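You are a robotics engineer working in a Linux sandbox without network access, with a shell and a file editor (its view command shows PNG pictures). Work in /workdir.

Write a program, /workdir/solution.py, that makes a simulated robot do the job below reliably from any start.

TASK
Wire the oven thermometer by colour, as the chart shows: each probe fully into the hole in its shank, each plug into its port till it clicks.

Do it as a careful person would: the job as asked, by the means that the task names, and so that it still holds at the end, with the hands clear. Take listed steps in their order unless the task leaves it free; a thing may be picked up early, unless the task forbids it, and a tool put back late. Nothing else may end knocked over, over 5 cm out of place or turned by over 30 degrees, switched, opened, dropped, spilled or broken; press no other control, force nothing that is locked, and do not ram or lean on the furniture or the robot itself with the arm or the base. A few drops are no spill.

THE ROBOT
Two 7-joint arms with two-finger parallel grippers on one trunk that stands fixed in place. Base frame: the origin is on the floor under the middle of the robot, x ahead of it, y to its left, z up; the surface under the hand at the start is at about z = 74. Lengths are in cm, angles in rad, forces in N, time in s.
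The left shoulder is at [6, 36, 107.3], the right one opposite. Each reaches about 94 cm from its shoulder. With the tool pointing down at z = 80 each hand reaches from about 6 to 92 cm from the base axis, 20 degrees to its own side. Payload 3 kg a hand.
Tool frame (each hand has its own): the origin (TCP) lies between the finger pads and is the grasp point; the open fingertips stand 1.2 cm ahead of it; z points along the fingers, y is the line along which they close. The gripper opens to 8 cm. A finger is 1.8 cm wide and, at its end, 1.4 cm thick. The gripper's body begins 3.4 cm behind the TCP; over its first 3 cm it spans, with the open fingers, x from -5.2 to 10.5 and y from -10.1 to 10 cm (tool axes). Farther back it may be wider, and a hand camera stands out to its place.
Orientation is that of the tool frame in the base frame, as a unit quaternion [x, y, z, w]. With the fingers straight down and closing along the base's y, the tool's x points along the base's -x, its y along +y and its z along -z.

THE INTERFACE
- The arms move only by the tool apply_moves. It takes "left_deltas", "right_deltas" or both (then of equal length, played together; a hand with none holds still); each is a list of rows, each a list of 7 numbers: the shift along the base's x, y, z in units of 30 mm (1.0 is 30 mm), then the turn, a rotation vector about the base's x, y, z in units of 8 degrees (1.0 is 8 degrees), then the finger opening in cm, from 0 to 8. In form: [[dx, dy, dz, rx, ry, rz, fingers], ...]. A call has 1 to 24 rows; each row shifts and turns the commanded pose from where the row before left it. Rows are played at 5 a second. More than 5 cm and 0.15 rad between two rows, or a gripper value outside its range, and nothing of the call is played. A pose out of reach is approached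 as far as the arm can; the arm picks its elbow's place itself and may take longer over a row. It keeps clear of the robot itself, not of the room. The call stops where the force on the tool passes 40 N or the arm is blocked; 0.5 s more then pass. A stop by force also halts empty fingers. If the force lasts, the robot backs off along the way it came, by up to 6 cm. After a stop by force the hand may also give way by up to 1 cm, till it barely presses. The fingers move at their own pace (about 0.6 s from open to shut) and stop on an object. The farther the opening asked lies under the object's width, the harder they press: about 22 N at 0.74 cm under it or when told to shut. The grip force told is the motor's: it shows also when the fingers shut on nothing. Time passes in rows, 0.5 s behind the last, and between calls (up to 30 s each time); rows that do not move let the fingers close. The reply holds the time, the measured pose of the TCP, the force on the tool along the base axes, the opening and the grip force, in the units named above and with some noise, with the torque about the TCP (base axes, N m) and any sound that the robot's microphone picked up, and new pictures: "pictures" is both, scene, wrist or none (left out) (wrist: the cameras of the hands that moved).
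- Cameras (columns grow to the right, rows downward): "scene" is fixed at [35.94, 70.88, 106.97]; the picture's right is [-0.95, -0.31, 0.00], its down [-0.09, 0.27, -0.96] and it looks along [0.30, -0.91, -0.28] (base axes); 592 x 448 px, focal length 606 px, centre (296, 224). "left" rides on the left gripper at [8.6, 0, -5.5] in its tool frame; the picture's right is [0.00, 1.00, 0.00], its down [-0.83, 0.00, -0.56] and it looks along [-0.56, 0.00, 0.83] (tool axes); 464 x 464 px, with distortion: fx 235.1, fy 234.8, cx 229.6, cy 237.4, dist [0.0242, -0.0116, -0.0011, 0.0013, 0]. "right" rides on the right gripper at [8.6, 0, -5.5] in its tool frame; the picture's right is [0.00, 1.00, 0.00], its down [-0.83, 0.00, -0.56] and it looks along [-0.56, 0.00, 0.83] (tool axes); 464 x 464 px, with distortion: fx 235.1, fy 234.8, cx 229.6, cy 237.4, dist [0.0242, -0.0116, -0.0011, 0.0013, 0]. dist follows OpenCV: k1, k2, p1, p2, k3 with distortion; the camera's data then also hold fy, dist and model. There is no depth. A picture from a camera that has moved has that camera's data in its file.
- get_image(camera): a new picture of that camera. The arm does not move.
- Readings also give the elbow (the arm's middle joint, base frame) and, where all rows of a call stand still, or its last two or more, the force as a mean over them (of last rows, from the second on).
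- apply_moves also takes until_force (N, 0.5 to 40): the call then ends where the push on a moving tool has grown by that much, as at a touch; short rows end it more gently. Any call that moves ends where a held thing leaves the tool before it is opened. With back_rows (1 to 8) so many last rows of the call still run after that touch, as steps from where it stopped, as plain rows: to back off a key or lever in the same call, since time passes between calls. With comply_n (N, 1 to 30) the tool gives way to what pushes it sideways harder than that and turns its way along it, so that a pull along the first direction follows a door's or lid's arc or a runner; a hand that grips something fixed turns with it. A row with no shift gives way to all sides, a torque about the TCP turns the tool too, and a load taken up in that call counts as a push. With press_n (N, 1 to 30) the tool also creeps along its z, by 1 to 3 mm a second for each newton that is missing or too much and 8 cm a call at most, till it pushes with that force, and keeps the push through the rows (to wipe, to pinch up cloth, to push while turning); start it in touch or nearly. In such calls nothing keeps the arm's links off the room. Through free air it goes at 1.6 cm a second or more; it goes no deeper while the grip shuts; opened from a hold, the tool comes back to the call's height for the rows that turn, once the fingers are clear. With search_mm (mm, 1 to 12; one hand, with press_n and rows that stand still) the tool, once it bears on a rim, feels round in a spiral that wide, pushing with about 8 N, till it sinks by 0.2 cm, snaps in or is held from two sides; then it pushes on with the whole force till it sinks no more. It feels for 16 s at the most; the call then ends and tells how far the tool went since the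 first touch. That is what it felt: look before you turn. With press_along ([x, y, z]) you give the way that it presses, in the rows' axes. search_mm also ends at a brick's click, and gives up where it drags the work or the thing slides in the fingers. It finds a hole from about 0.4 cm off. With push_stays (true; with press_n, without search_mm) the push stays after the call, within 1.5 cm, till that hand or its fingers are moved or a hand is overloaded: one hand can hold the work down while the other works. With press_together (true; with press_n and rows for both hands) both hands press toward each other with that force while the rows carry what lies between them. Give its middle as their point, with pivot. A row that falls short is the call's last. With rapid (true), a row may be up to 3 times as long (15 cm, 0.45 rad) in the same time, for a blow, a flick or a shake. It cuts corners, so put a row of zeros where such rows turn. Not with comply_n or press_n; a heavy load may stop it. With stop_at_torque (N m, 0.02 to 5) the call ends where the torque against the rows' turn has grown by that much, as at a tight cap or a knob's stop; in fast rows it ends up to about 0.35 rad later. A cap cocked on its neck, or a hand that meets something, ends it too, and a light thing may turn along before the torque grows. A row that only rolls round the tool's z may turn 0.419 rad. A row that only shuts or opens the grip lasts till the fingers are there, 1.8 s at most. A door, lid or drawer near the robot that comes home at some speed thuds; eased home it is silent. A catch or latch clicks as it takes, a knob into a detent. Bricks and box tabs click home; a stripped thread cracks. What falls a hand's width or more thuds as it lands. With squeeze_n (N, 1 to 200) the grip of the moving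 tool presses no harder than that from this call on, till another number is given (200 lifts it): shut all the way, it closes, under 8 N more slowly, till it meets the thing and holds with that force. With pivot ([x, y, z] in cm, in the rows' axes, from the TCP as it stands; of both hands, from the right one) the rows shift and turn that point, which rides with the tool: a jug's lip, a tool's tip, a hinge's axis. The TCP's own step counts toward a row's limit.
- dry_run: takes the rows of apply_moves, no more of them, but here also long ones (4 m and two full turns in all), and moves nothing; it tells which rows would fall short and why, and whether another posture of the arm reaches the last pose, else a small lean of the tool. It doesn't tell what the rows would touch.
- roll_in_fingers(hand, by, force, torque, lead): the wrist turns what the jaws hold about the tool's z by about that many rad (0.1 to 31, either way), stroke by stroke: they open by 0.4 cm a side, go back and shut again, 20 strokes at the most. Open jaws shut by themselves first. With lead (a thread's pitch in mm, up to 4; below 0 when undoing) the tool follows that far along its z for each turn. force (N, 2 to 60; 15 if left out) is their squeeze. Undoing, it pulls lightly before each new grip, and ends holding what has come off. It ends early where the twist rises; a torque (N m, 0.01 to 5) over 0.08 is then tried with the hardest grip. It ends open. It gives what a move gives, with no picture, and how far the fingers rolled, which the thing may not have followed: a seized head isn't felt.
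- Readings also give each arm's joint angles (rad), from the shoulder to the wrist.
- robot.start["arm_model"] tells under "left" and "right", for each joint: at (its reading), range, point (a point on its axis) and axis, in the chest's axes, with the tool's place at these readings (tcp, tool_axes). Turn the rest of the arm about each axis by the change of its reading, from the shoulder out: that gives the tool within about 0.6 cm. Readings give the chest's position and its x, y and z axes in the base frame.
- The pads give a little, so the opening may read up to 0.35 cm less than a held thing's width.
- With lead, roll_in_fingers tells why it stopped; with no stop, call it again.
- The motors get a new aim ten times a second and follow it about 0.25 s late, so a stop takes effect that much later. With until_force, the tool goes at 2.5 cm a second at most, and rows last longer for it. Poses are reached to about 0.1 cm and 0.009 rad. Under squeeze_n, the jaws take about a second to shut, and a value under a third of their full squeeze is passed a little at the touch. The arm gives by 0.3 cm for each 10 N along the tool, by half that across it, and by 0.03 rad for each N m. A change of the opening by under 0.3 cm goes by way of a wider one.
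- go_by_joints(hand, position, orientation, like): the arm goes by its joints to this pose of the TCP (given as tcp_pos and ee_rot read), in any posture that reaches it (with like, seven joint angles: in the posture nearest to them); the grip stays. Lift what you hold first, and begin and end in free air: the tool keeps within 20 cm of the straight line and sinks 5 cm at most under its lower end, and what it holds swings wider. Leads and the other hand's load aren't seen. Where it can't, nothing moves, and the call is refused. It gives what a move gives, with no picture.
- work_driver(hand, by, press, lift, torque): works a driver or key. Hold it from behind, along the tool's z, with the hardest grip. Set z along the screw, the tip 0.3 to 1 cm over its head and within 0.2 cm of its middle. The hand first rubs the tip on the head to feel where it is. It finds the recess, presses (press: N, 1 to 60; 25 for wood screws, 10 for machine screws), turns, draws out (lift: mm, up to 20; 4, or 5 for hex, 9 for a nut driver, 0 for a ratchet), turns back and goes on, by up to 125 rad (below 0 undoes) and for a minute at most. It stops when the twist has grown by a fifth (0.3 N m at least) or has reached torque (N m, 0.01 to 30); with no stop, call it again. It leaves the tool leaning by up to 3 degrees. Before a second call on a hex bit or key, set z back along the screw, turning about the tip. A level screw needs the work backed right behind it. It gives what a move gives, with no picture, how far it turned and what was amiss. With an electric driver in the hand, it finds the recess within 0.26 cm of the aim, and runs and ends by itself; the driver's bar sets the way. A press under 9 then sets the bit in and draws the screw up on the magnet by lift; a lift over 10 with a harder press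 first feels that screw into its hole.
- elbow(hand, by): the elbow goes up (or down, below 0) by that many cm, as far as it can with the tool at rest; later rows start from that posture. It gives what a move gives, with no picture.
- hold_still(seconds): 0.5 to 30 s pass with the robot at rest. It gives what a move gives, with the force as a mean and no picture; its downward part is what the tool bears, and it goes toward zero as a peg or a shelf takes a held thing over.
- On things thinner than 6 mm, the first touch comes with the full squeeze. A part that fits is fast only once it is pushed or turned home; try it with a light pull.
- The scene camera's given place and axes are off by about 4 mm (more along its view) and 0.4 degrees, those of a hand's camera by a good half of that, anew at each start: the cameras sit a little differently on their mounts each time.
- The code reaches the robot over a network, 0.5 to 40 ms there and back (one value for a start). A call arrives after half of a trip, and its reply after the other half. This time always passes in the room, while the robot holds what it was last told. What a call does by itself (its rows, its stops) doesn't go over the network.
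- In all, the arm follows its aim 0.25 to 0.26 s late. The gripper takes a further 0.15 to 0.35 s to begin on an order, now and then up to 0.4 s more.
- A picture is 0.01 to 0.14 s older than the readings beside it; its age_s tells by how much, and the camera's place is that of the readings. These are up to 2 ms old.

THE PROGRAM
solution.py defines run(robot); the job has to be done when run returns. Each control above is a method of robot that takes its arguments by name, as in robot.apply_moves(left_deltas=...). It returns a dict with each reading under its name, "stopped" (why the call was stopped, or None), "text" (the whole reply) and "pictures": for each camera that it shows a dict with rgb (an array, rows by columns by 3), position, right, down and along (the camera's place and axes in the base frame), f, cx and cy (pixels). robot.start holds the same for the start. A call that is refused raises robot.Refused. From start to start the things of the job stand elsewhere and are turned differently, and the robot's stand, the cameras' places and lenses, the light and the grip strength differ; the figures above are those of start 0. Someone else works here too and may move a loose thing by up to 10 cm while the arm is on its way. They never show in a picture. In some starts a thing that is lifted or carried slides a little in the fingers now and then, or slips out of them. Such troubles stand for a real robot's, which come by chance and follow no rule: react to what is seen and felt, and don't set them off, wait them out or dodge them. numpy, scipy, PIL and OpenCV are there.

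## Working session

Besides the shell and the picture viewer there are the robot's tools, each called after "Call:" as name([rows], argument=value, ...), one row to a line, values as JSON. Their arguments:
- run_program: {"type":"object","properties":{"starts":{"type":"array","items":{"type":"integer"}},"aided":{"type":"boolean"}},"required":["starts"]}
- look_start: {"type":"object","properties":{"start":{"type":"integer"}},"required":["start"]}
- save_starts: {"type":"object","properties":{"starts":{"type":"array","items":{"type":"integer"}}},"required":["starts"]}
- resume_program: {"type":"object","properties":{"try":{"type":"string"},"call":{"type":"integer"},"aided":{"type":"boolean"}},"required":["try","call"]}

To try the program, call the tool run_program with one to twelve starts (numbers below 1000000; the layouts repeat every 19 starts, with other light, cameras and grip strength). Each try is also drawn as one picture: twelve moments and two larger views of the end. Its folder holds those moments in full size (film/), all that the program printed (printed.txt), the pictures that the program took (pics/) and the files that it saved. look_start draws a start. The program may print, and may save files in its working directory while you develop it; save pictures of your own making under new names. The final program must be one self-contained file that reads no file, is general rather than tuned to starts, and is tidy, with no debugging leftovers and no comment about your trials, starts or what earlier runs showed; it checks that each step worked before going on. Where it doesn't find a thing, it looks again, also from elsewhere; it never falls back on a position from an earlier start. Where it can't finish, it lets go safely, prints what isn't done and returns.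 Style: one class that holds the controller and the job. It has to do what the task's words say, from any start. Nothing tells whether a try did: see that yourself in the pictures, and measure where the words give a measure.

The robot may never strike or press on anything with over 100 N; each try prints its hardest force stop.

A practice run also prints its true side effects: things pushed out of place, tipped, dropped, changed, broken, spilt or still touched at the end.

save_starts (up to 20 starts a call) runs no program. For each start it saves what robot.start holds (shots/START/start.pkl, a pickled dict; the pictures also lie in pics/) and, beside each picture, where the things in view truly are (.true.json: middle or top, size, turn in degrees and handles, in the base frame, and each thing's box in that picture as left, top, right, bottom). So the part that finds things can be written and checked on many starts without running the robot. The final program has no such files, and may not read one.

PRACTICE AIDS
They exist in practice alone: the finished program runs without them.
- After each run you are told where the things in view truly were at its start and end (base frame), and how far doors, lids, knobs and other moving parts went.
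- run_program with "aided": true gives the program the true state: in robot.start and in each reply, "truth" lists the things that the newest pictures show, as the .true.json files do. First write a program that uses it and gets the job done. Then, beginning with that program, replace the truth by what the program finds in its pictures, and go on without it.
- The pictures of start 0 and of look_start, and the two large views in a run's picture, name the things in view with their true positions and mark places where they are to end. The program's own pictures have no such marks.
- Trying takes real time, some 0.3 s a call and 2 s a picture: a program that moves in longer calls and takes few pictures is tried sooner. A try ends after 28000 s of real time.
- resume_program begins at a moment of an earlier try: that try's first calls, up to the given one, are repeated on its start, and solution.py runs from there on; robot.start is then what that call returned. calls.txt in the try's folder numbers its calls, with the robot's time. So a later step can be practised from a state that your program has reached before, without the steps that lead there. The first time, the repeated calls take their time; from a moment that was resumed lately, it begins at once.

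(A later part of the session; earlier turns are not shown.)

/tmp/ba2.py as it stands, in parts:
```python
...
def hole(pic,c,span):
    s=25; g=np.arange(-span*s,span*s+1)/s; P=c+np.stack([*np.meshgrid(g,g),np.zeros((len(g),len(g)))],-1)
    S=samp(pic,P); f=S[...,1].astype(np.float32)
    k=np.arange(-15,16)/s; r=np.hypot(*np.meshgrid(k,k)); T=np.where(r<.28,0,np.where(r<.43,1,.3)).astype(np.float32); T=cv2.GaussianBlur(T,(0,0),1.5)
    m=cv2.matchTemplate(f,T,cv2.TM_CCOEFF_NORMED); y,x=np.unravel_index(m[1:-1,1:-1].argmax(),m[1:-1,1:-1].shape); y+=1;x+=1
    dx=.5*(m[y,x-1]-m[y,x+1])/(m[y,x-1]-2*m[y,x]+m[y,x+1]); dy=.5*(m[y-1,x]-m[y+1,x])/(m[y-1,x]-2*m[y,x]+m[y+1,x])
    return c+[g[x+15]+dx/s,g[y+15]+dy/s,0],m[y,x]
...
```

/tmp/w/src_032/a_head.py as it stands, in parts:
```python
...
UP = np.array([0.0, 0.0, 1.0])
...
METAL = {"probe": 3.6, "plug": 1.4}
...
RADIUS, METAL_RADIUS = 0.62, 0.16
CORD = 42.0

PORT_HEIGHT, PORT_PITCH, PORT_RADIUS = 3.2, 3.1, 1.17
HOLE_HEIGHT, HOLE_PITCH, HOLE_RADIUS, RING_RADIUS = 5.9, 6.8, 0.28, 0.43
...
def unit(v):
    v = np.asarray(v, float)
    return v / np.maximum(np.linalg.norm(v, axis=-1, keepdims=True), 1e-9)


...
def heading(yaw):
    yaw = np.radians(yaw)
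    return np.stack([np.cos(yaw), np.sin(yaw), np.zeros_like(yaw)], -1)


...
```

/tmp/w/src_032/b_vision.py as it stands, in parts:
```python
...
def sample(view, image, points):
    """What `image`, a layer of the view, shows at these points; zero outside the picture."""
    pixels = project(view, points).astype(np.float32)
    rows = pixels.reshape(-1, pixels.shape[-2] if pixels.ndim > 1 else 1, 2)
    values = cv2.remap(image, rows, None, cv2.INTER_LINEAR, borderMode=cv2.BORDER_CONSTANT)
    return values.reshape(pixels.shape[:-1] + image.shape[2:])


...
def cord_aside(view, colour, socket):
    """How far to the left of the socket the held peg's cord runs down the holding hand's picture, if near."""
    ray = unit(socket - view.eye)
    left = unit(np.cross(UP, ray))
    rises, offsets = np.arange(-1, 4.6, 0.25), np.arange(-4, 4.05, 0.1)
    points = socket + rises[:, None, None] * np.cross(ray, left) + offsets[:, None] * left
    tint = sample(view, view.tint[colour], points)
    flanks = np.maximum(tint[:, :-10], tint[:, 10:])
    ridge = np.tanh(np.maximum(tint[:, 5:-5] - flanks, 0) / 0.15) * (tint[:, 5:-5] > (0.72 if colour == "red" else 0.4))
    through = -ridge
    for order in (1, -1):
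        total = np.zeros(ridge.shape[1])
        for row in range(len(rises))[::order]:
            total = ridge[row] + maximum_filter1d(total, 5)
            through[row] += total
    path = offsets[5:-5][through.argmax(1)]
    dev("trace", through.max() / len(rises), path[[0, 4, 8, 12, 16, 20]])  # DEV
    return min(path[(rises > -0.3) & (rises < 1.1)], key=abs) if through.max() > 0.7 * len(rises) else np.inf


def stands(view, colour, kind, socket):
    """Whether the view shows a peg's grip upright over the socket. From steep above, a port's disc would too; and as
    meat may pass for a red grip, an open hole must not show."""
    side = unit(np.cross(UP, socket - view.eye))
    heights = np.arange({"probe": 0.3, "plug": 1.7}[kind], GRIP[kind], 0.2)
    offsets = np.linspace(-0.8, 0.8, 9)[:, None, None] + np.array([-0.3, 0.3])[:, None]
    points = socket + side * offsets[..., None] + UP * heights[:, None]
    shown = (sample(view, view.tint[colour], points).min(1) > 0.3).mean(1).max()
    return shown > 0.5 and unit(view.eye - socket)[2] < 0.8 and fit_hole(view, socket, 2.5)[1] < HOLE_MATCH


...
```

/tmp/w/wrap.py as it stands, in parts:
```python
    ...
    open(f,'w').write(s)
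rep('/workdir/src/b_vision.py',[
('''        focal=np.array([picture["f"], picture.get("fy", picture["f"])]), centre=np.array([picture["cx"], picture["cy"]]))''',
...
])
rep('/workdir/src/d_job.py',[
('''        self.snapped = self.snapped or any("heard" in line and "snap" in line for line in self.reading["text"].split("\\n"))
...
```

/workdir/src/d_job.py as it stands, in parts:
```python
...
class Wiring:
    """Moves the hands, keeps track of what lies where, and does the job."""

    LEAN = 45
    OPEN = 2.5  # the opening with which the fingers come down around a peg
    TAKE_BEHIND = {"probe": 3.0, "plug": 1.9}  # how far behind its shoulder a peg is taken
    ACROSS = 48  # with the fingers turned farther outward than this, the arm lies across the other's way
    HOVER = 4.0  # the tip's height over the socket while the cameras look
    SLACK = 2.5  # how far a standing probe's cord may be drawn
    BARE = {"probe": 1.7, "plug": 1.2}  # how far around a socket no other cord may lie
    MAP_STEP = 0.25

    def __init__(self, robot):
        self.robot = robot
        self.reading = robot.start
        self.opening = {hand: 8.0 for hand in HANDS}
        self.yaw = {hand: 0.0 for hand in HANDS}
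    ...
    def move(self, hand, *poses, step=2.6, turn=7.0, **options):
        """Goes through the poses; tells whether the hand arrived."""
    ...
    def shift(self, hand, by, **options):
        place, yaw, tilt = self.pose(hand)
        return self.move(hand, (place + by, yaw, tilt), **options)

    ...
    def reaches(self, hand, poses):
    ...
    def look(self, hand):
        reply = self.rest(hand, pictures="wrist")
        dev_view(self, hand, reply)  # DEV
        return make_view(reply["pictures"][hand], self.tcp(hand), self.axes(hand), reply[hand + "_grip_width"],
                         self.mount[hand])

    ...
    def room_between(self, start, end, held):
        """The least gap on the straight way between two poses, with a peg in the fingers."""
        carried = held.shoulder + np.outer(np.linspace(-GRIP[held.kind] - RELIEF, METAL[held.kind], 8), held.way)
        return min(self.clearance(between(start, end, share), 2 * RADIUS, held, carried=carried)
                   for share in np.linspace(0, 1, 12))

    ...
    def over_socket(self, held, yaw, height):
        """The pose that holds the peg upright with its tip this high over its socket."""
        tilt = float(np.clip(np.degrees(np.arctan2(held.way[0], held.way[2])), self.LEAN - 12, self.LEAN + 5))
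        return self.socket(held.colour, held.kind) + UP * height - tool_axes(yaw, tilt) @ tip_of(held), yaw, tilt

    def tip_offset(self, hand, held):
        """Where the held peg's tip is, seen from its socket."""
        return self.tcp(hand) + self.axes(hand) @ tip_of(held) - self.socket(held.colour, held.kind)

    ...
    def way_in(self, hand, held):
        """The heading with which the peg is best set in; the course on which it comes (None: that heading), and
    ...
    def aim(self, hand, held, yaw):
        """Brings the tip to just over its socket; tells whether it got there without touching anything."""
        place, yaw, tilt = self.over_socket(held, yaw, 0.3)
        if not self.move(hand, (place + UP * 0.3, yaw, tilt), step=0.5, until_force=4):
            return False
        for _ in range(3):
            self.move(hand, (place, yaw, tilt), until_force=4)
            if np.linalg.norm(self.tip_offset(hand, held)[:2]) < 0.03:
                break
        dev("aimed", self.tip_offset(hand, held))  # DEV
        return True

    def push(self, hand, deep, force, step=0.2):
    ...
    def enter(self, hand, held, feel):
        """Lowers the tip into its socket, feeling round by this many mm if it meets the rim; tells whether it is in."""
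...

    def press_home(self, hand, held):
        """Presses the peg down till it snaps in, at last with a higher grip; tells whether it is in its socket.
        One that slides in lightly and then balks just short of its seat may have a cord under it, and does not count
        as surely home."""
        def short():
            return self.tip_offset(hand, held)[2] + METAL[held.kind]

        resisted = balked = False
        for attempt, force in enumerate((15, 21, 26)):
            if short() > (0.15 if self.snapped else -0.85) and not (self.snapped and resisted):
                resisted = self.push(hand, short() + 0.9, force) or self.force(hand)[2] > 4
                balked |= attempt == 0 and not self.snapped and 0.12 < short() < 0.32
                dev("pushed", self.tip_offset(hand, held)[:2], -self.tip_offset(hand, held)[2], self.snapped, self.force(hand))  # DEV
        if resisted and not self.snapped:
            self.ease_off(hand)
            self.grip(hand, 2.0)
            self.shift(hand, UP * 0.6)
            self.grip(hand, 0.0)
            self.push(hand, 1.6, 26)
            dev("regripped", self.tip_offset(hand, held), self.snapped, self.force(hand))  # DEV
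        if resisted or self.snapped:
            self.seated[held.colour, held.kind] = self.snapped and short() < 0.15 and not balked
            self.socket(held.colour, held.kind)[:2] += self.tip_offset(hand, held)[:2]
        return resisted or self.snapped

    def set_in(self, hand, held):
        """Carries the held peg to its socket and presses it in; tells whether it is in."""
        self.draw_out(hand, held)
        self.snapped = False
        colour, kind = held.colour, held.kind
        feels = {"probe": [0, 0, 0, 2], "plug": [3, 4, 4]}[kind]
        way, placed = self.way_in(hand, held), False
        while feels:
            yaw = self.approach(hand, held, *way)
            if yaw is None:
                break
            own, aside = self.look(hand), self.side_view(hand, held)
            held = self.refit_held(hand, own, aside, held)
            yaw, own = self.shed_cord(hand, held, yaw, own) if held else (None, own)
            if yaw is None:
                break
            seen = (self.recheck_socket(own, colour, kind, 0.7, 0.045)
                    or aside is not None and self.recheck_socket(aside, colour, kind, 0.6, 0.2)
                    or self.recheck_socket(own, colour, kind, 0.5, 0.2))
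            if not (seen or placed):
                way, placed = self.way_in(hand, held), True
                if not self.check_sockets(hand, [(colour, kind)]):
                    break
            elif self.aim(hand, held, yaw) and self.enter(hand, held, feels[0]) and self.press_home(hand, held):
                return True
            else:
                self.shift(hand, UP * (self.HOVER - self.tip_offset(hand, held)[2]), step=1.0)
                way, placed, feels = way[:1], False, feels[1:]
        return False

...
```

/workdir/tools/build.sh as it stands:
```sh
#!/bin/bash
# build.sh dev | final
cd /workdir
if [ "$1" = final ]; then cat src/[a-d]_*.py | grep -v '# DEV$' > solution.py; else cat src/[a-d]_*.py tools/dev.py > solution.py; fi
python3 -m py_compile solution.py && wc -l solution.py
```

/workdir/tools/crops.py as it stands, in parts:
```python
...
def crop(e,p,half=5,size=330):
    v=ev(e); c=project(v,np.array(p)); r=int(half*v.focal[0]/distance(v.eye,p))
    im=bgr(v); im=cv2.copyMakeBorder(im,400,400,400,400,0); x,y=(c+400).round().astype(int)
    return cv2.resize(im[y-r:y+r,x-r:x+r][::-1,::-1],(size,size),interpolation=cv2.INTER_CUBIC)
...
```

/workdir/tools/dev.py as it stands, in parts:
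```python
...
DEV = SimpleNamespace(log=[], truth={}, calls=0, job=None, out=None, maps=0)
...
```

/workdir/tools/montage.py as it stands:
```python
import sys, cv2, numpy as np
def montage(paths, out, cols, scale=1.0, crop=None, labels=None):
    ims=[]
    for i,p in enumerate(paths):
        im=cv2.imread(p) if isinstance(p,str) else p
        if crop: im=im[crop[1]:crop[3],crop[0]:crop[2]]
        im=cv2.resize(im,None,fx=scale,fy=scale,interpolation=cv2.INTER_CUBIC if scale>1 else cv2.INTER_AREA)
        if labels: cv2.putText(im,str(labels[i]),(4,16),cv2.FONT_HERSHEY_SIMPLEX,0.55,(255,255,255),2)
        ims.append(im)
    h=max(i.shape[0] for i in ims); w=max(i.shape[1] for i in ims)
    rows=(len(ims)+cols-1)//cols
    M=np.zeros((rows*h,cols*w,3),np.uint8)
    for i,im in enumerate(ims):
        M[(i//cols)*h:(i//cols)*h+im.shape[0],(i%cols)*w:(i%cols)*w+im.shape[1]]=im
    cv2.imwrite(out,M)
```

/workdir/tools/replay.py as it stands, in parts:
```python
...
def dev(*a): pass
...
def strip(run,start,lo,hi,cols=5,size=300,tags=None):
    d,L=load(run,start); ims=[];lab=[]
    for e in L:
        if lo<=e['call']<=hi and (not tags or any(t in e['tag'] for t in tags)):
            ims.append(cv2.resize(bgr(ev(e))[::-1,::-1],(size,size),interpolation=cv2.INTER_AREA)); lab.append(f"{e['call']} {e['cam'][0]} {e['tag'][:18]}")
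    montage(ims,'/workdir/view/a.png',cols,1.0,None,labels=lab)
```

View /workdir/view/a.png

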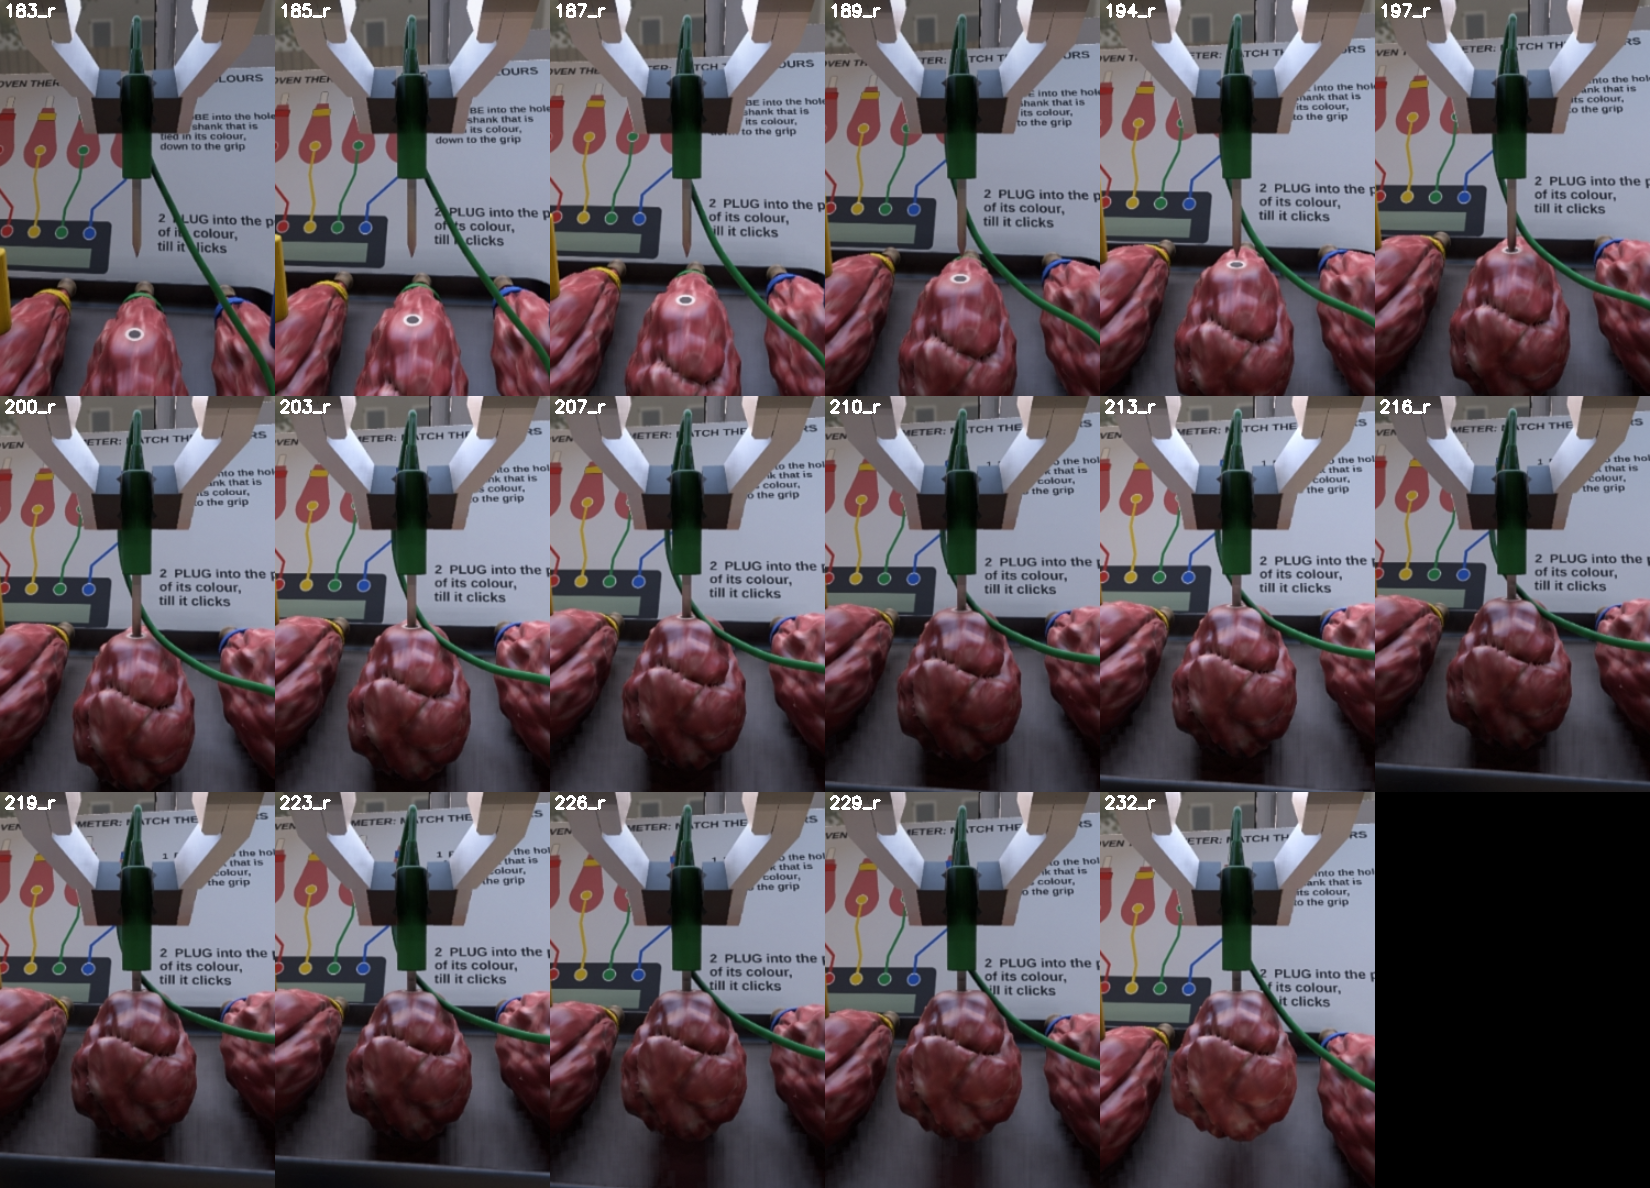

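```bash
cd /workdir && cat > tools/crop.py <<'E'
# crop.py RUN START CAM [cols]: the middle of the hand's pictures of a resumed try
import sys,glob,os,cv2
sys.path.insert(0,'/workdir/tools')
from montage import montage
r,s,cam=sys.argv[1:4]; cols=int(sys.argv[4]) if len(sys.argv)>4 else 6
F=sorted(glob.glob(f'/workdir/runs/{int(r):03d}_start{s}/pics/*{cam}.png'))
montage([cv2.imread(f)[::-1,::-1][60:340,110:360] for f in F],'/workdir/view/a.png',cols,1.0,None,labels=[str(i) for i in range(len(F))])
E
python tools/resume.py 36 249 149 'h="right"; yaw=job.pose(h)[1]
def dip(yaw):
    job.aim(h,held,yaw); job.push(h, job.tip_offset(h,held)[2]+1.4, 6, 0.15); job.look(h); print(yaw, job.tip_offset(h,held).round(2))
def out():
    job.shift(h, UP*(0.7-job.tip_offset(h,held)[2]), step=0.5)
dip(yaw)
for y in (-4,-14,-24,yaw):
    job.move(h, job.over_socket(held,y,-1.4), turn=3); job.look(h)
    seat=job.over_socket(held,y,-3.6); print(y, job.known_distance(seat[0]+BODY_POINTS@tool_axes(*seat[1:]).T).min(), job.force(h))
for lane,course in ((5,22),(10,22),(16,22),(12,0)):
    out(); low=job.over_socket(held,yaw,0.7); gate=(low[0]-heading(course)*lane,*low[1:])
    job.move(h,gate,step=1.5); job.move(h,low,step=1.5); dip(yaw)
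out()
'
```

```text
1657 solution.py
```

Call:
resume_program(try="036_start249", call=149)

```text
start 249: the program ran to its end; ended at 342 s after 48 calls; force stops 0; side effects: green probe is still touched; picture: runs/038_start249/film.png
truly, at the start (base frame, cm): red probe lead middle [56.5, 25.4, 74.5]; red plug middle [43.8, 31.5, 74.6], turned 64.0 degrees; red probe middle [43.5, 27.2, 74.6], turned 64.0 degrees; yellow probe lead middle [68.1, 36.1, 74.2]; yellow plug middle [54.2, 31.3, 74.6], turned 116.0 degrees; yellow probe middle [57.4, 28.4, 74.6], turned 116.0 degrees; green probe lead middle [56.6, -14.3, 74.2]; green plug middle [41.9, -15.2, 74.6], turned 101.0 degrees; green probe middle [44.2, -18.8, 74.6], turned 101.0 degrees; blue probe lead middle [68.4, -24.2, 74.2]; blue plug middle [54.9, -18.1, 74.6], turned 73.0 degrees; blue probe middle [55.3, -22.4, 74.6], turned 73.0 degrees; red tomato half middle [53.5, 50.3, 75.7], turned 90.0 degrees; yellow tomato half middle [60.1, 50.3, 75.7], turned 90.0 degrees; red-tied lamb shank middle [69.1, 15.6, 77.2], turned 1.0 degrees; oven thermometer middle [54.5, 8.4, 75.6], turned -88.0 degrees
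truly, at the end (base frame, cm): red probe lead middle [60.3, 17.4, 78.5]; red plug middle [46.1, 17.3, 74.9], turned 17.0 degrees; red probe middle [66.0, 15.4, 80.6], turned 111.0 degrees; yellow probe lead middle [64.1, 16.4, 78.3]; yellow plug middle [54.2, 32.4, 74.6], turned -140.0 degrees; yellow probe middle [66.1, 8.6, 80.6], turned 113.0 degrees; green probe lead middle [59.5, -5.3, 79.8]; green plug middle [40.6, -13.3, 74.6], turned -57.0 degrees; green probe middle [66.3, 1.9, 84.9], turned 96.0 degrees; blue probe lead middle [64.8, -13.5, 77.9]; blue plug middle [47.8, -21.4, 74.7], turned 108.0 degrees; blue probe middle [66.3, -5.0, 80.6], turned 77.0 degrees; green-tied lamb shank middle [69.3, 2.0, 77.2], turned 2.0 degrees; blue-tied lamb shank middle [69.4, -4.9, 77.2], turned 1.0 degrees; yellow-tied lamb shank middle [69.2, 8.8, 77.2], turned 1.0 degrees; roasting tin middle [69.0, 5.3, 75.4], turned -89.0 degrees
5.78483317839229 [ 0.   -0.   -1.34]
-4 1.7353986961523113 [-1.1 -0.2  0.1]
-14 1.0559966563637464 [-0.7 -0.1  0.2]
-24 0.15985633084097117 [-0.6 -0.3  0.1]
5.78483317839229 1.7303490403232193 [-0.1 -0.5  0.2]
5.78483317839229 [-0.03 -0.03 -1.48]
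5.78483317839229 [-0.06 -0.02 -1.43]
5.78483317839229 [-0.06 -0.05 -1.39]
5.78483317839229 [-0.01  0.03 -1.3 ]
```

```bash
cd /workdir && python tools/crop.py 38 249 right 5
```

```text
(no output)
```

View /workdir/view/a.png

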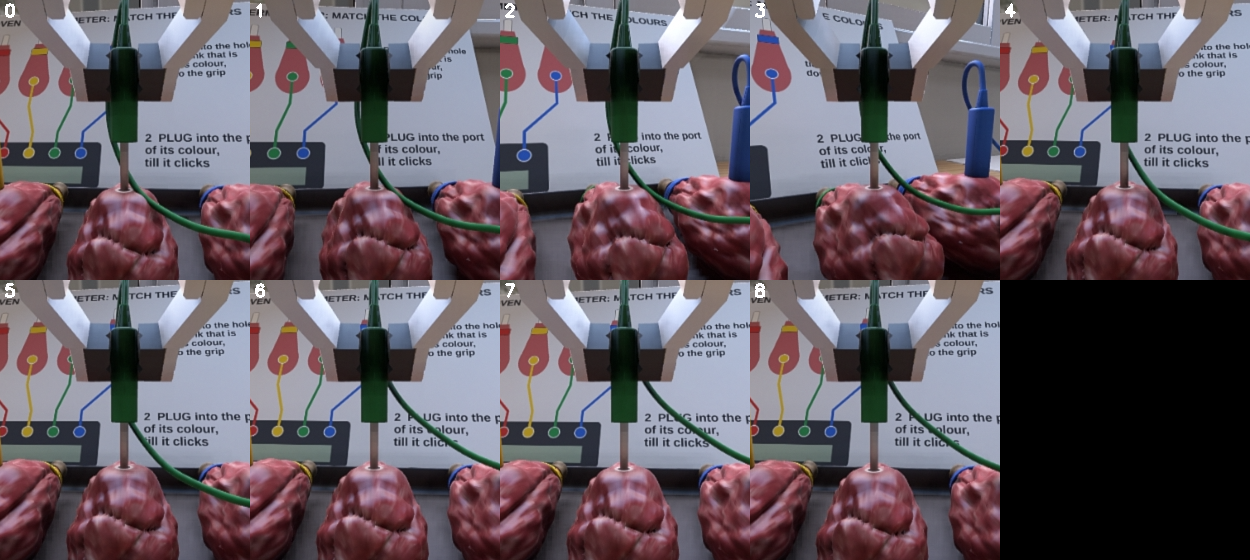

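```bash
cd /workdir && cat /tmp/w/wrap.py | head -20; cp -r src /tmp/w/src_036; cat > /tmp/w/t4.py <<'E'
def rep(f, pairs):
    s=open(f).read()
    for a,b in pairs:
        assert s.count(a)==1,(s.count(a),a)
        s=s.replace(a,b)
    open(f,'w').write(s)
rep('/workdir/src/b_vision.py',[('''def stands(view, colour, kind, socket):''','''def cord_below(view, colour, socket, height):
    """Whether the holding hand's view shows the probe's cord beside the needle, up to this height over the hole."""
    step = 0.05
    left = unit(np.cross(UP, socket - view.eye))
    points = socket + np.arange(0.3, height, step)[:, None, None] * UP + np.arange(-18, 19)[:, None] * step * left
    shown = (sample(view, view.tint[colour], points) > CORD_TINT[colour]).astype(np.uint8)
    dev("below", cv2.morphologyEx(shown, cv2.MORPH_OPEN, np.ones((3, 3), np.uint8)).sum() * step ** 2)  # DEV
    return cv2.morphologyEx(shown, cv2.MORPH_OPEN, np.ones((3, 3), np.uint8)).sum() * step ** 2 > 0.12


def stands(view, colour, kind, socket):'''),
('''(tint[:, 5:-5] > (0.72 if colour == "red" else 0.4))''','''(tint[:, 5:-5] > CORD_TINT[colour])''')])
rep('/workdir/src/a_head.py',[('''CORD = 42.0
''','''CORD = 42.0
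CORD_TINT = {"red": 0.72, "yellow": 0.4, "green": 0.4, "blue": 0.4}  # meat is fairly red too
''')])
rep('/workdir/src/d_job.py',[('''    def press_home(self, hand, held):''','''    def take_up_slack(self, hand, held, yaw):
        """Draws a probe that still slides freely out again if its cord sags under the grip, and comes in anew, low
        enough for the cord to stay stretched. Tells whether the peg is in its socket afterward."""
        course, socket = self.way_in(hand, held)[1], self.socket(held.colour, held.kind)
        for lane in (9, 14) if held.kind == "probe" else ():
            depth = -self.tip_offset(hand, held)[2]
            if depth > self.FREE_DEPTH or not cord_below(self.look(hand), held.colour, socket, METAL["probe"] - depth - 0.3):
                break
            low = self.over_socket(held, yaw, 0.8)
            gate = low[0] - heading(course) * lane, *low[1:]
            dev("slack", lane, self.room_between(low, gate, held))  # DEV
            if self.room_between(low, gate, held) < 0.4 or not self.reaches(hand, [low, gate]):
                break
            self.shift(hand, UP * (depth + 0.8), step=0.5)
            if not (self.move(hand, gate, low, step=1.5) and self.aim(hand, held, yaw) and self.enter(hand, held, 0)):
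                return False
        return True

    def press_home(self, hand, held):'''),
('''            elif self.aim(hand, held, yaw) and self.enter(hand, held, feels[0]) and self.press_home(hand, held):
''','''            elif (self.aim(hand, held, yaw) and self.enter(hand, held, feels[0]) and self.take_up_slack(hand, held, yaw)
                  and self.press_home(hand, held)):
'''),
('''        dev("aimed", self.tip_offset(hand, held))  # DEV
''','''        dev("aimed", self.tip_offset(hand, held))  # DEV
        held.kind == "plug" and self.look(hand)  # DEV
'''),
('''    SLACK = 2.5 ''','''    FREE_DEPTH = 1.7  # how deep a needle goes before the meat holds it
    SLACK = 2.5 ''')])
E
python /tmp/w/t4.py; cat tools/replay.py | head -40
```

```text
def rep(f, pairs):
    s=open(f).read()
    for a,b in pairs:
        assert s.count(a)==1,(s.count(a),a)
        s=s.replace(a,b)
    open(f,'w').write(s)
rep('/workdir/src/b_vision.py',[
('''        focal=np.array([picture["f"], picture.get("fy", picture["f"])]), centre=np.array([picture["cx"], picture["cy"]]))''',
'''        focal=np.array([picture["f"], picture.get("fy", picture["f"])]),
        centre=np.array([picture["cx"], picture["cy"]]))'''),
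('''"""For each colour and each of these holes: how plainly such a tie shows on its shank, with the bone along `back`."""''',
'''"""For each colour and hole: how plainly such a tie shows on the hole's shank, with the bone along `back`."""'''),
('''    tint = sample(view, view.tint[colour], socket + rises[:, None, None] * np.cross(ray, left) + offsets[:, None] * left)
''','''    points = socket + rises[:, None, None] * np.cross(ray, left) + offsets[:, None] * left
    tint = sample(view, view.tint[colour], points)
'''),
('''        total = np.zeros(ridge.shape[1])
        for row, best in zip(ridge[::order], through[::order]):
            total = row + maximum_filter1d(total, 5)
            best += total
__name__='x'
exec(open('/workdir/tools/top.py').read())
exec(open('/workdir/src/d_job.py').read())
import re
def dev(*a): pass
def job_at(L,call):
    """Wiring as it was just after the look of this call; maps rebuilt from search and inspect views."""
    J=Wiring(SimpleNamespace(start={'chest position':[0,0,107.3]}))
    for e in L:
        if e['call']>call: break
        if e['holes']:
            J.ports,J.holes,J.table,J.lying=e['ports'],e['holes'],e['table'],dict(e['lying']); J.seated={k:True for k in e['seated']}
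            if any(k in e['tag'] for k in('<search','inspect')): J.update_map(ev(e))
            last=e
    J.reading=last['read']
    return J,last
def found(d):
    for l in open(d+'/dev.txt'):
        w=l.split()
        if len(w)>4 and w[2]=='found':
            m=re.search(r'\[([^\]]*)\] (\S+)',l.split('] ',1)[1]); sh=np.array(list(map(float,m.group(1).split())))
            yield int(w[0][1:]),SimpleNamespace(colour=w[3],kind=w[4],shoulder=sh,way=-heading(float(m.group(2))),rating=float(w[6])),l
def strip(run,start,lo,hi,cols=5,size=300,tags=None):
    d,L=load(run,start); ims=[];lab=[]
    for e in L:
        if lo<=e['call']<=hi and (not tags or any(t in e['tag'] for t in tags)):
            ims.append(cv2.resize(bgr(ev(e))[::-1,::-1],(size,size),interpolation=cv2.INTER_AREA)); lab.append(f"{e['call']} {e['cam'][0]} {e['tag'][:18]}")
    montage(ims,'/workdir/view/a.png',cols,1.0,None,labels=lab)
```

```bash
cd /workdir && python tools/resume.py 36 249 149 'h="right"; yaw=job.pose(h)[1]
print(job.aim(h,held,yaw) and job.enter(h,held,0) and job.take_up_slack(h,held,yaw) and job.press_home(h,held), job.seated)
job.let_go(h)
'
```

```text
1689 solution.py
```

Call:
resume_program(try="036_start249", call=149)

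```text
start 249: the program ran to its end; ended at 297 s after 17 calls; force stops 0; side effects: none; picture: runs/039_start249/film.png
truly, at the start (base frame, cm): red probe lead middle [56.5, 25.4, 74.5]; red plug middle [43.8, 31.5, 74.6], turned 64.0 degrees; red probe middle [43.5, 27.2, 74.6], turned 64.0 degrees; yellow probe lead middle [68.1, 36.1, 74.2]; yellow plug middle [54.2, 31.3, 74.6], turned 116.0 degrees; yellow probe middle [57.4, 28.4, 74.6], turned 116.0 degrees; green probe lead middle [56.6, -14.3, 74.2]; green plug middle [41.9, -15.2, 74.6], turned 101.0 degrees; green probe middle [44.2, -18.8, 74.6], turned 101.0 degrees; blue probe lead middle [68.4, -24.2, 74.2]; blue plug middle [54.9, -18.1, 74.6], turned 73.0 degrees; blue probe middle [55.3, -22.4, 74.6], turned 73.0 degrees; red tomato half middle [53.5, 50.3, 75.7], turned 90.0 degrees; yellow tomato half middle [60.1, 50.3, 75.7], turned 90.0 degrees; red-tied lamb shank middle [69.1, 15.6, 77.2], turned 1.0 degrees; oven thermometer middle [54.5, 8.4, 75.6], turned -88.0 degrees
truly, at the end (base frame, cm): red probe lead middle [60.3, 17.4, 78.5]; red plug middle [46.1, 17.2, 74.9], turned 17.0 degrees; red probe middle [66.0, 15.4, 80.6], turned 111.0 degrees; yellow probe lead middle [64.1, 16.4, 78.3]; yellow plug middle [54.2, 32.4, 74.6], turned -140.0 degrees; yellow probe middle [66.1, 8.6, 80.6], turned 112.0 degrees; green probe lead middle [58.6, -3.2, 78.7]; green plug middle [40.5, -13.2, 74.6], turned -56.0 degrees; green probe middle [66.3, 1.8, 83.0], turned 121.0 degrees; blue probe lead middle [64.8, -13.5, 77.9]; blue plug middle [47.8, -21.4, 74.7], turned 108.0 degrees; blue probe middle [66.3, -5.0, 80.6], turned 78.0 degrees; green-tied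 lamb shank middle [69.3, 2.0, 77.2], turned 2.0 degrees; blue-tied lamb shank middle [69.4, -4.9, 77.2], turned 2.0 degrees; yellow-tied lamb shank middle [69.2, 8.8, 77.2], turned 1.0 degrees; oven thermometer middle [54.5, 8.4, 75.6], turned -88.0 degrees
False {('red', 'probe'): True, ('blue', 'probe'): True, ('yellow', 'probe'): True}
```

```bash
cd /workdir && cat runs/039_start249/dev.txt; tools/build.sh dev; python tools/brief.py 36 266 100 | cut -c1-900
```

```text
[4 280s] aimed [-0.11 -0.07  0.33]
[5 283s] met [-0.07 -0.  ] 1.31 [-0.1  0.4 -0.5]
[6 284s] below 0.14
[6 284s] slack 9 0.80
[13 291s] aimed [0.   0.01 0.21]
[14 293s] met [0.02 0.01] 0.27 [-0.1  0.3 -0.6]
[15 294s] ease [-0.3 -0.2  0.2]
[17 297s] end cpu 0.43
1689 solution.py
== 036_start266
table 74.00
 34:rr 0.98 took1.15 C17/18/13 W29/78/4 fit0.49/0.49/3.18 p+3.0b2.79 T- sock0.81/0.09 aim0.09 met1.33 push(0.11,3.61,1N) e0 105s] 
 63:yr 0.87 reloc1.10 L2 75:yr 0.98 took1.14 C17/18/19 W29/78/4 fit0.53/0.49/1.23 p+0.7b3.00 T- sock0.80/0.05 aim0.16 met1.26 push(0.11,3.59,2N) e1 176s] 
<[102 187s] short right ([ 73.81 -15.07  93.66] 0 -20) ([ 73.97 -15.05  93.08] 0.13 -20.15) (0.21 0.9>  107:br 0.87 took1.15 C17/-26/13 W29/78/4 fit0.61/0.29/1.34 p+0.9b3.08 T- sock0.84/0.03 aim0.06 met1.33 push(0.06,3.62,1N) e1 234s] 
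 136:gr 0.94 reloc1.14 L2 147:gr 0.98 took1.13 C17/0/19 W29/102/6 fit0.66/0.61/0.85 p+0.4b2.84 T- sock0.83/0.04 aim0.02 met1.34 push(0.12,3.64,1N) e1 304s] 
 179:yl 0.93 took1.18 C11/-62/5 W26/115/6 fit0.45/0.51/2.37 p+0.8b1.80 T- sock1.00/0.10 aim0.03 met0.05 sear(0.04,1.41,0N) e1 361s] 
 209:rl 0.95 took1.26 C11/-62/5 W26/115/6 fit0.46/0.59/-5.19 p-3.8b1.88 T- sock1.00/0.09 aim0.02 met-0.01 sear(0.27,0.92,0N) push(0.25,0.98,-0N) push(0.21,1.32,-0N) e1 408s] 
 240:gl 0.88 CROWD reloc1.16 L2 252:gl 0.99 CROWD reloc1.22 <[257 456s] CAUGHT> L2 264:gl 0.94 CROWD <[266 474s] short right ([ 54.05 -24.34  79.46] 4.39 0) ([ 54.3  -23.84  79.18] 4.70 0.35) (0.15 0.41> relocFAIL2.20 272:gl 0.99 CROWD reloc1.18 L2 283:gl 0.97 CROWD reloc1.14 <[288 516s] CAUGHT> L2 295:gl 0.95 CROWD reloc1.18 L2 307:gl 0.98 CROWD reloc1.13 L2  323:gl 0.95 CROWD reloc1.25 <[328 592s] CAUGHT> L2 335:gl 0.97 CROWD reloc1.20 L2 347:gl 1.00 CROWD relocFAIL1.51 357:gl 1.00 CROWD reloc1.26 <[362 656s] CAUGHT> L2 369:gl 0.99 CROWD reloc1.25 L2 381:gl 0.97 CROWD reloc1.18 L2 393:gl 0.99 CROWD reloc1.18 L2  409:gl 0.96 CROWD reloc1.18 L2 421:gl 0.98 CROWD relocFAIL2.16 431:gl 0.96 CROWD reloc1.13 L2 443:gl 0.96 CROWD reloc1.15 L2 455:gl 0.98 took1.17 C11/62/5 W26/115/6 fit0.57/0.50/1.18 p+0.5b2.05 T- sock1.00/0.01 aim0.01 met0.15 sear(0.00,1.38,1N) e1 865s] 
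481:bl 0.80 took1.25 C11/62/5 W26/115/6 fit0.58/0.37/2.19 p+0.5b1.84 T- sock1.00/0.03 aim0.01 met0.10 sear(0.04,1.38,-0N) e1 909s] 
<[504 913s] review ((red probe))> <[507 920s] review ()> <[508 924s] end cpu 48.42>
```

```bash
cd /workdir && cat > /tmp/w/a.py <<'E'
exec(open('/workdir/tools/replay.py').read())
strip(36,266,228,456,6,270,tags=['inspect','search'])
E
python /tmp/w/a.py; sed -n '/^\[240/,/^\[310/p' runs/036_start266/dev.txt | cut -c1-260
```

```text
[240 424s] found green plug 0 0.88 [ 55.78 -20.19  74.62] -18.84  crowding [0.63 0.62 0.6  0.54] flat True handy False
[240 424s] crowding [0.6 0.6 0.6 0.6 0.5 0.1 0.1 0.1 0.1 0.  0. ] [0. 0. 0. 0. 0. 0. 0. 0. 0. 0. 0.]
[245 434s] relocate -0.10 ([ 55.88 -20.22  75.46] -18.84 0) ([ 58.42 -30.69  75.52] 35.00 0) True 1.16
[245 434s] lift 1.80
[252 446s] found green plug 0 0.99 [ 58.   -30.19  74.62] 27.36  crowding [0.66 0.65 0.62 0.61] flat True handy True
[252 446s] crowding [0.7 0.7 0.7 0.6 0.6 0.6 0.5 0.5 0.5 0.6 0.6] [0. 0. 0. 0. 0. 0. 0. 0. 0. 0. 0.]
[257 456s] relocate -0.70 ([ 58.62 -29.87  75.56] 27.36 0) ([ 54.53 -24.81  75.62] -5.00 0) True 1.22
[257 456s] CAUGHT
[257 456s] lift 1.80
[264 468s] found green plug 0 0.94 [ 53.95 -24.35  74.62] 4.39  crowding [0.7  0.7  0.69 0.66] flat True handy True
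[264 468s] crowding [0.7 0.7 0.7 0.5 0.1 0.1 0.1 0.  0.  0.  0. ] [0. 0. 0. 0. 0. 0. 0. 0. 0. 0. 0.]
[266 474s] short right ([ 54.05 -24.34  79.46] 4.39 0) ([ 54.3  -23.84  79.18] 4.70 0.35) (0.15 0.41 0.09 2.39 -0.10 0.35 0.23)
[266 474s] relocate -0.10 ([ 54.05 -24.34  75.46] 4.39 0) ([ 62.89 -33.66  75.52] 55.00 0) False 2.20
[272 483s] found green plug 0 0.99 [ 53.95 -24.36  74.62] 5.82  crowding [0.7  0.68 0.65 0.35] flat True handy True
[272 483s] crowding [0.7 0.6 0.5 0.2 0.1 0.1 0.1 0.  0.  0.  0. ] [0. 0. 0. 0. 0. 0. 0. 0. 0. 0. 0.]
[277 494s] relocate -1.00 ([ 54.94 -24.25  75.46] 5.82 0) ([ 58.21 -28.81  75.52] 28.32 0) True 1.18
[277 494s] lift 1.80
[283 505s] found green plug 0 0.97 [ 57.38 -29.31  74.62] 25.79  crowding [0.63 0.61 0.62 0.59] flat True handy True
[283 505s] crowding [0.7 0.7 0.7 0.6 0.6 0.5 0.5 0.5 0.5 0.6 0.6] [0. 0. 0. 0. 0. 0. 0. 0. 0. 0. 0.]
[288 516s] relocate -1.00 ([ 58.28 -28.87  75.56] 25.79 0) ([ 63.3  -33.05  75.62] 47.84 0) True 1.14
[288 516s] CAUGHT
[288 516s] lift 1.80
[295 528s] found green plug 0 0.95 [ 62.44 -33.77  74.62] 47.88  crowding [0.6  0.59 0.52 0.01] flat True handy True
[295 528s] crowding [0.6 0.5 0.1 0.  0.  0.  0.  0.  0.  0.  0. ] [0. 0. 0. 0. 0. 0. 0. 0. 0. 0. 0.]
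[300 539s] relocate -0.10 ([ 62.51 -33.7   75.46] 47.88 0) ([ 53.94 -24.75  75.52] -5.00 0) True 1.18
[300 539s] lift 1.80
[307 552s] found green plug 0 0.98 [ 53.94 -24.95  74.62] -1.50  crowding [0.59 0.14 0.11 0.03] flat True handy True
[307 552s] crowding [0.1 0.1 0.1 0.1 0.1 0.1 0.  0.  0.  0.  0. ] [0. 0. 0. 0. 0. 0. 0. 0. 0. 0. 0.]
[312 563s] relocate -1.30 ([ 55.24 -24.98  75.46] -1.50 0) ([ 57.82 -28.9   75.52] 20.57 0) True 1.13
[312 563s] lift 1.80
[319 574s] uncover green ()
[323 581s] found green plug 0 0.95 [ 56.56 -28.78  74.62] 15.37  crowding [0.65 0.66 0.65 0.65] flat True handy True
[323 581s] crowding [0.7 0.7 0.7 0.7 0.6 0.6 0.6 0.6 0.7 0.7 0.7] [0. 0. 0. 0. 0. 0. 0. 0. 0. 0. 0.]
[328 592s] relocate -1.60 ([ 58.1  -28.35  75.56] 15.37 0) ([ 63.75 -32.43  75.62] 55.00 0) True 1.25
[328 592s] CAUGHT
[328 592s] lift 1.80
[335 604s] found green plug 0 0.97 [ 62.44 -33.33  74.62] 51.78  crowding [0.47 0.38 0.28 0.45] flat True handy True
[335 604s] crowding [0.3 0.3 0.4 0.4 0.4 0.5 0.6 0.6 0.6 0.1 0. ] [0.  0.  0.  0.  0.  0.  0.  0.  0.  0.7 0.7]
[340 614s] relocate -2.20 ([ 63.8  -31.6   75.46] 51.78 0) ([ 56.03 -24.94  75.52] -5.00 0) True 1.20
[340 614s] lift 1.80
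[347 627s] found green plug 0 1.00 [ 53.69 -24.65  74.62] -2.07  crowding [0.7  0.66 0.49 0.51] flat True handy True
[347 627s] crowding [0.7 0.6 0.5 0.5 0.6 0.6 0.6 0.6 0.6 0.  0. ] [0.  0.  0.  0.  0.  0.  0.  0.  0.3 0.1 0. ]
[351 636s] relocate 1.40 ([ 52.29 -24.6   75.46] -2.07 0) ([ 49.01 -23.04  75.52] -12.40 0) False 1.51
[357 646s] found green plug 0 1.00 [ 53.7  -24.67  74.62] -0.12  crowding [0.7  0.64 0.46 0.54] flat True handy True
[357 646s] crowding [0.7 0.5 0.5 0.6 0.6 0.6 0.6 0.6 0.6 0.  0. ] [0.  0.  0.  0.  0.  0.  0.  0.  0.2 0.2 0. ]
[362 656s] relocate -1.90 ([ 55.6  -24.67  75.56] -0.12 0) ([ 59.4  -29.03  75.62] 30.71 0) True 1.26
[362 656s] CAUGHT
[362 656s] lift 1.80
[369 668s] found green plug 0 0.99 [ 57.51 -29.74  74.62] 28.02  crowding [0.62 0.49 0.44 0.47] flat True handy True
[369 668s] crowding [0.4 0.4 0.4 0.4 0.4 0.4 0.4 0.4 0.4 0.  0. ] [0.  0.  0.  0.  0.  0.  0.  0.  0.2 0.5 0.4]
[374 679s] relocate -1.60 ([ 58.92 -28.99  75.46] 28.02 0) ([ 65.25 -33.93  75.52] 55.00 0) True 1.25
[374 679s] lift 1.80
[381 691s] found green plug 0 0.97 [ 64.56 -35.5   74.62] 51.07  crowding [0.68 0.44 0.36 0.49] flat True handy True
[381 691s] crowding [0.4 0.4 0.4 0.5 0.5 0.6 0.6 0.7 0.7 0.7 0.7] [0.  0.  0.  0.  0.  0.  0.  0.  0.  0.7 0.7]
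[386 702s] relocate -2.20 ([ 65.94 -33.79  75.46] 51.07 0) ([ 57.46 -27.18  75.52] 15.00 0) True 1.18
[386 702s] lift 1.80
[393 714s] found green plug 0 0.99 [ 55.44 -27.9   74.62] 20.80  crowding [0.66 0.47 0.24 0.6 ] flat True handy True
[393 714s] crowding [0.4 0.4 0.5 0.6 0.7 0.7 0.7 0.7 0.7 0.7 0.7] [0.  0.  0.  0.  0.  0.  0.  0.  0.  0.7 0.7]
[398 724s] relocate -2.20 ([ 57.5  -27.12  75.46] 20.80 0) ([ 62.6  -31.94  75.52] 55.00 0) True 1.18
[398 724s] lift 1.80
[405 736s] uncover green ()
[409 742s] found green plug 0 0.96 [ 61.24 -33.88  74.62] 51.74  crowding [0.57 0.26 0.14 0.56] flat True handy True
[409 742s] crowding [0.2 0.2 0.4 0.5 0.6 0.7 0.7 0.7 0.7 0.5 0.5] [0.  0.  0.  0.  0.  0.  0.  0.  0.  0.7 0.7]
[414 753s] relocate -2.50 ([ 62.79 -31.92  75.46] 51.74 0) ([ 57.75 -27.1   75.52] 15.00 0) True 1.18
[414 753s] lift 1.80
[421 765s] found green plug 0 0.98 [ 55.59 -28.24  74.62] 27.50  crowding [0.63 0.49 0.45 0.41] flat True handy True
[421 765s] crowding [0.5 0.5 0.5 0.5 0.5 0.5 0.4 0.1 0.1 0.  0. ] [0. 0. 0. 0. 0. 0. 0. 0. 0. 0. 0.]
[425 774s] relocate -0.10 ([ 55.68 -28.19  75.46] 27.50 0) ([ 64.39 -35.16  75.52] 55.00 0) False 2.16
[431 785s] found green plug 0 0.96 [ 55.61 -28.21  74.62] 27.38  crowding [0.61 0.48 0.36 0.22] flat True handy True
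[431 785s] crowding [0.5 0.5 0.5 0.5 0.5 0.2 0.1 0.1 0.  0.  0. ] [0. 0. 0. 0. 0. 0. 0. 0. 0. 0. 0.]
[436 796s] relocate -1.00 ([ 56.49 -27.75  75.53] 27.38 20) ([ 63.41 -32.93  75.59] 55.00 20) True 1.13
[436 796s] lift 1.80
[443 810s] found green plug 0 0.96 [ 62.76 -33.67  74.62] 54.44  crowding [0.63 0.63 0.63 0.04] flat True handy True
[443 810s] crowding [0.6 0.6 0.6 0.1 0.  0.  0.  0.  0.  0.  0. ] [0. 0. 0. 0. 0. 0. 0. 0. 0. 0. 0.]
[448 820s] relocate -0.10 ([ 62.82 -33.59  75.46] 54.44 0) ([ 53.94 -24.75  75.52] -5.00 0) True 1.15
[448 820s] lift 1.80
[455 833s] found green plug 0 0.98 [ 53.77 -24.67  74.62] -2.06  crowding [0.11 0.12 0.1  0.03] flat True handy True
[460 839s] took 1.17 0.93 [0.73 0.   2.24] [ 0.71 -0.01  0.7 ] 
[462 840s] carry 11.19 62 5
[466 846s] watch 26 115 6.12
[469 853s] fitheld (0.57 0.50 1.18 [-0.21  0.01  0.04] )
[469 853s] held 0.57 45.55 2.05 1.16
[469 853s] trace 0.06 [-0.2  0.6 -0.1 -0.9 -1.7 -2.5]
[469 853s] socket 1.00 [0.01 0.01 0.  ]
[472 856s] aimed [-0.01  0.01  0.3 ]
[473 858s] met [-0.01 -0.01] 0.15 [ 0.9  0.4 -0.5]
[474 862s] searched [ 0. -0.] 1.38 True [-0.8 -0.7  1.4]
[475 862s] ease [ 0.9 -0.2  0.4]
[477 865s] RESULT green plug True True
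[481 875s] found blue plug 0 0.80 [ 57.67 -32.7   74.62] 57.68  crowding [0.03 0.03 0.02 0.  ] flat True handy True
[486 881s] took 1.25 0.59 [0.62 0.03 2.05] [0.71 0.02 0.71] 
[488 882s] carry 10.99 62 5
[491 887s] watch 26 115 6.04
[494 894s] fitheld (0.58 0.37 2.19 [-0.12  0.04  0.04] )
[494 894s] held 0.58 45.45 1.84 1.24
[494 894s] trace 0.10 [-0.2  0.6  0.8  1.6  2.4  3.2]
[494 894s] socket 1.00 [-0.03 -0.01  0.  ]
[497 897s] aimed [ 0.   -0.01  0.33]
[498 899s] met [-0.02  0.09] 0.10 [-1.  -0.7 -0.2]
[499 906s] searched [-0.    0.04] 1.38 True [ 0.9  0.5 -0.3]
[500 907s] ease [-0.2  0.6  0.2]
[502 909s] RESULT blue plug True True
[504 913s] review ((red probe))
[507 920s] review ()
[508 924s] end cpu 48.42
```

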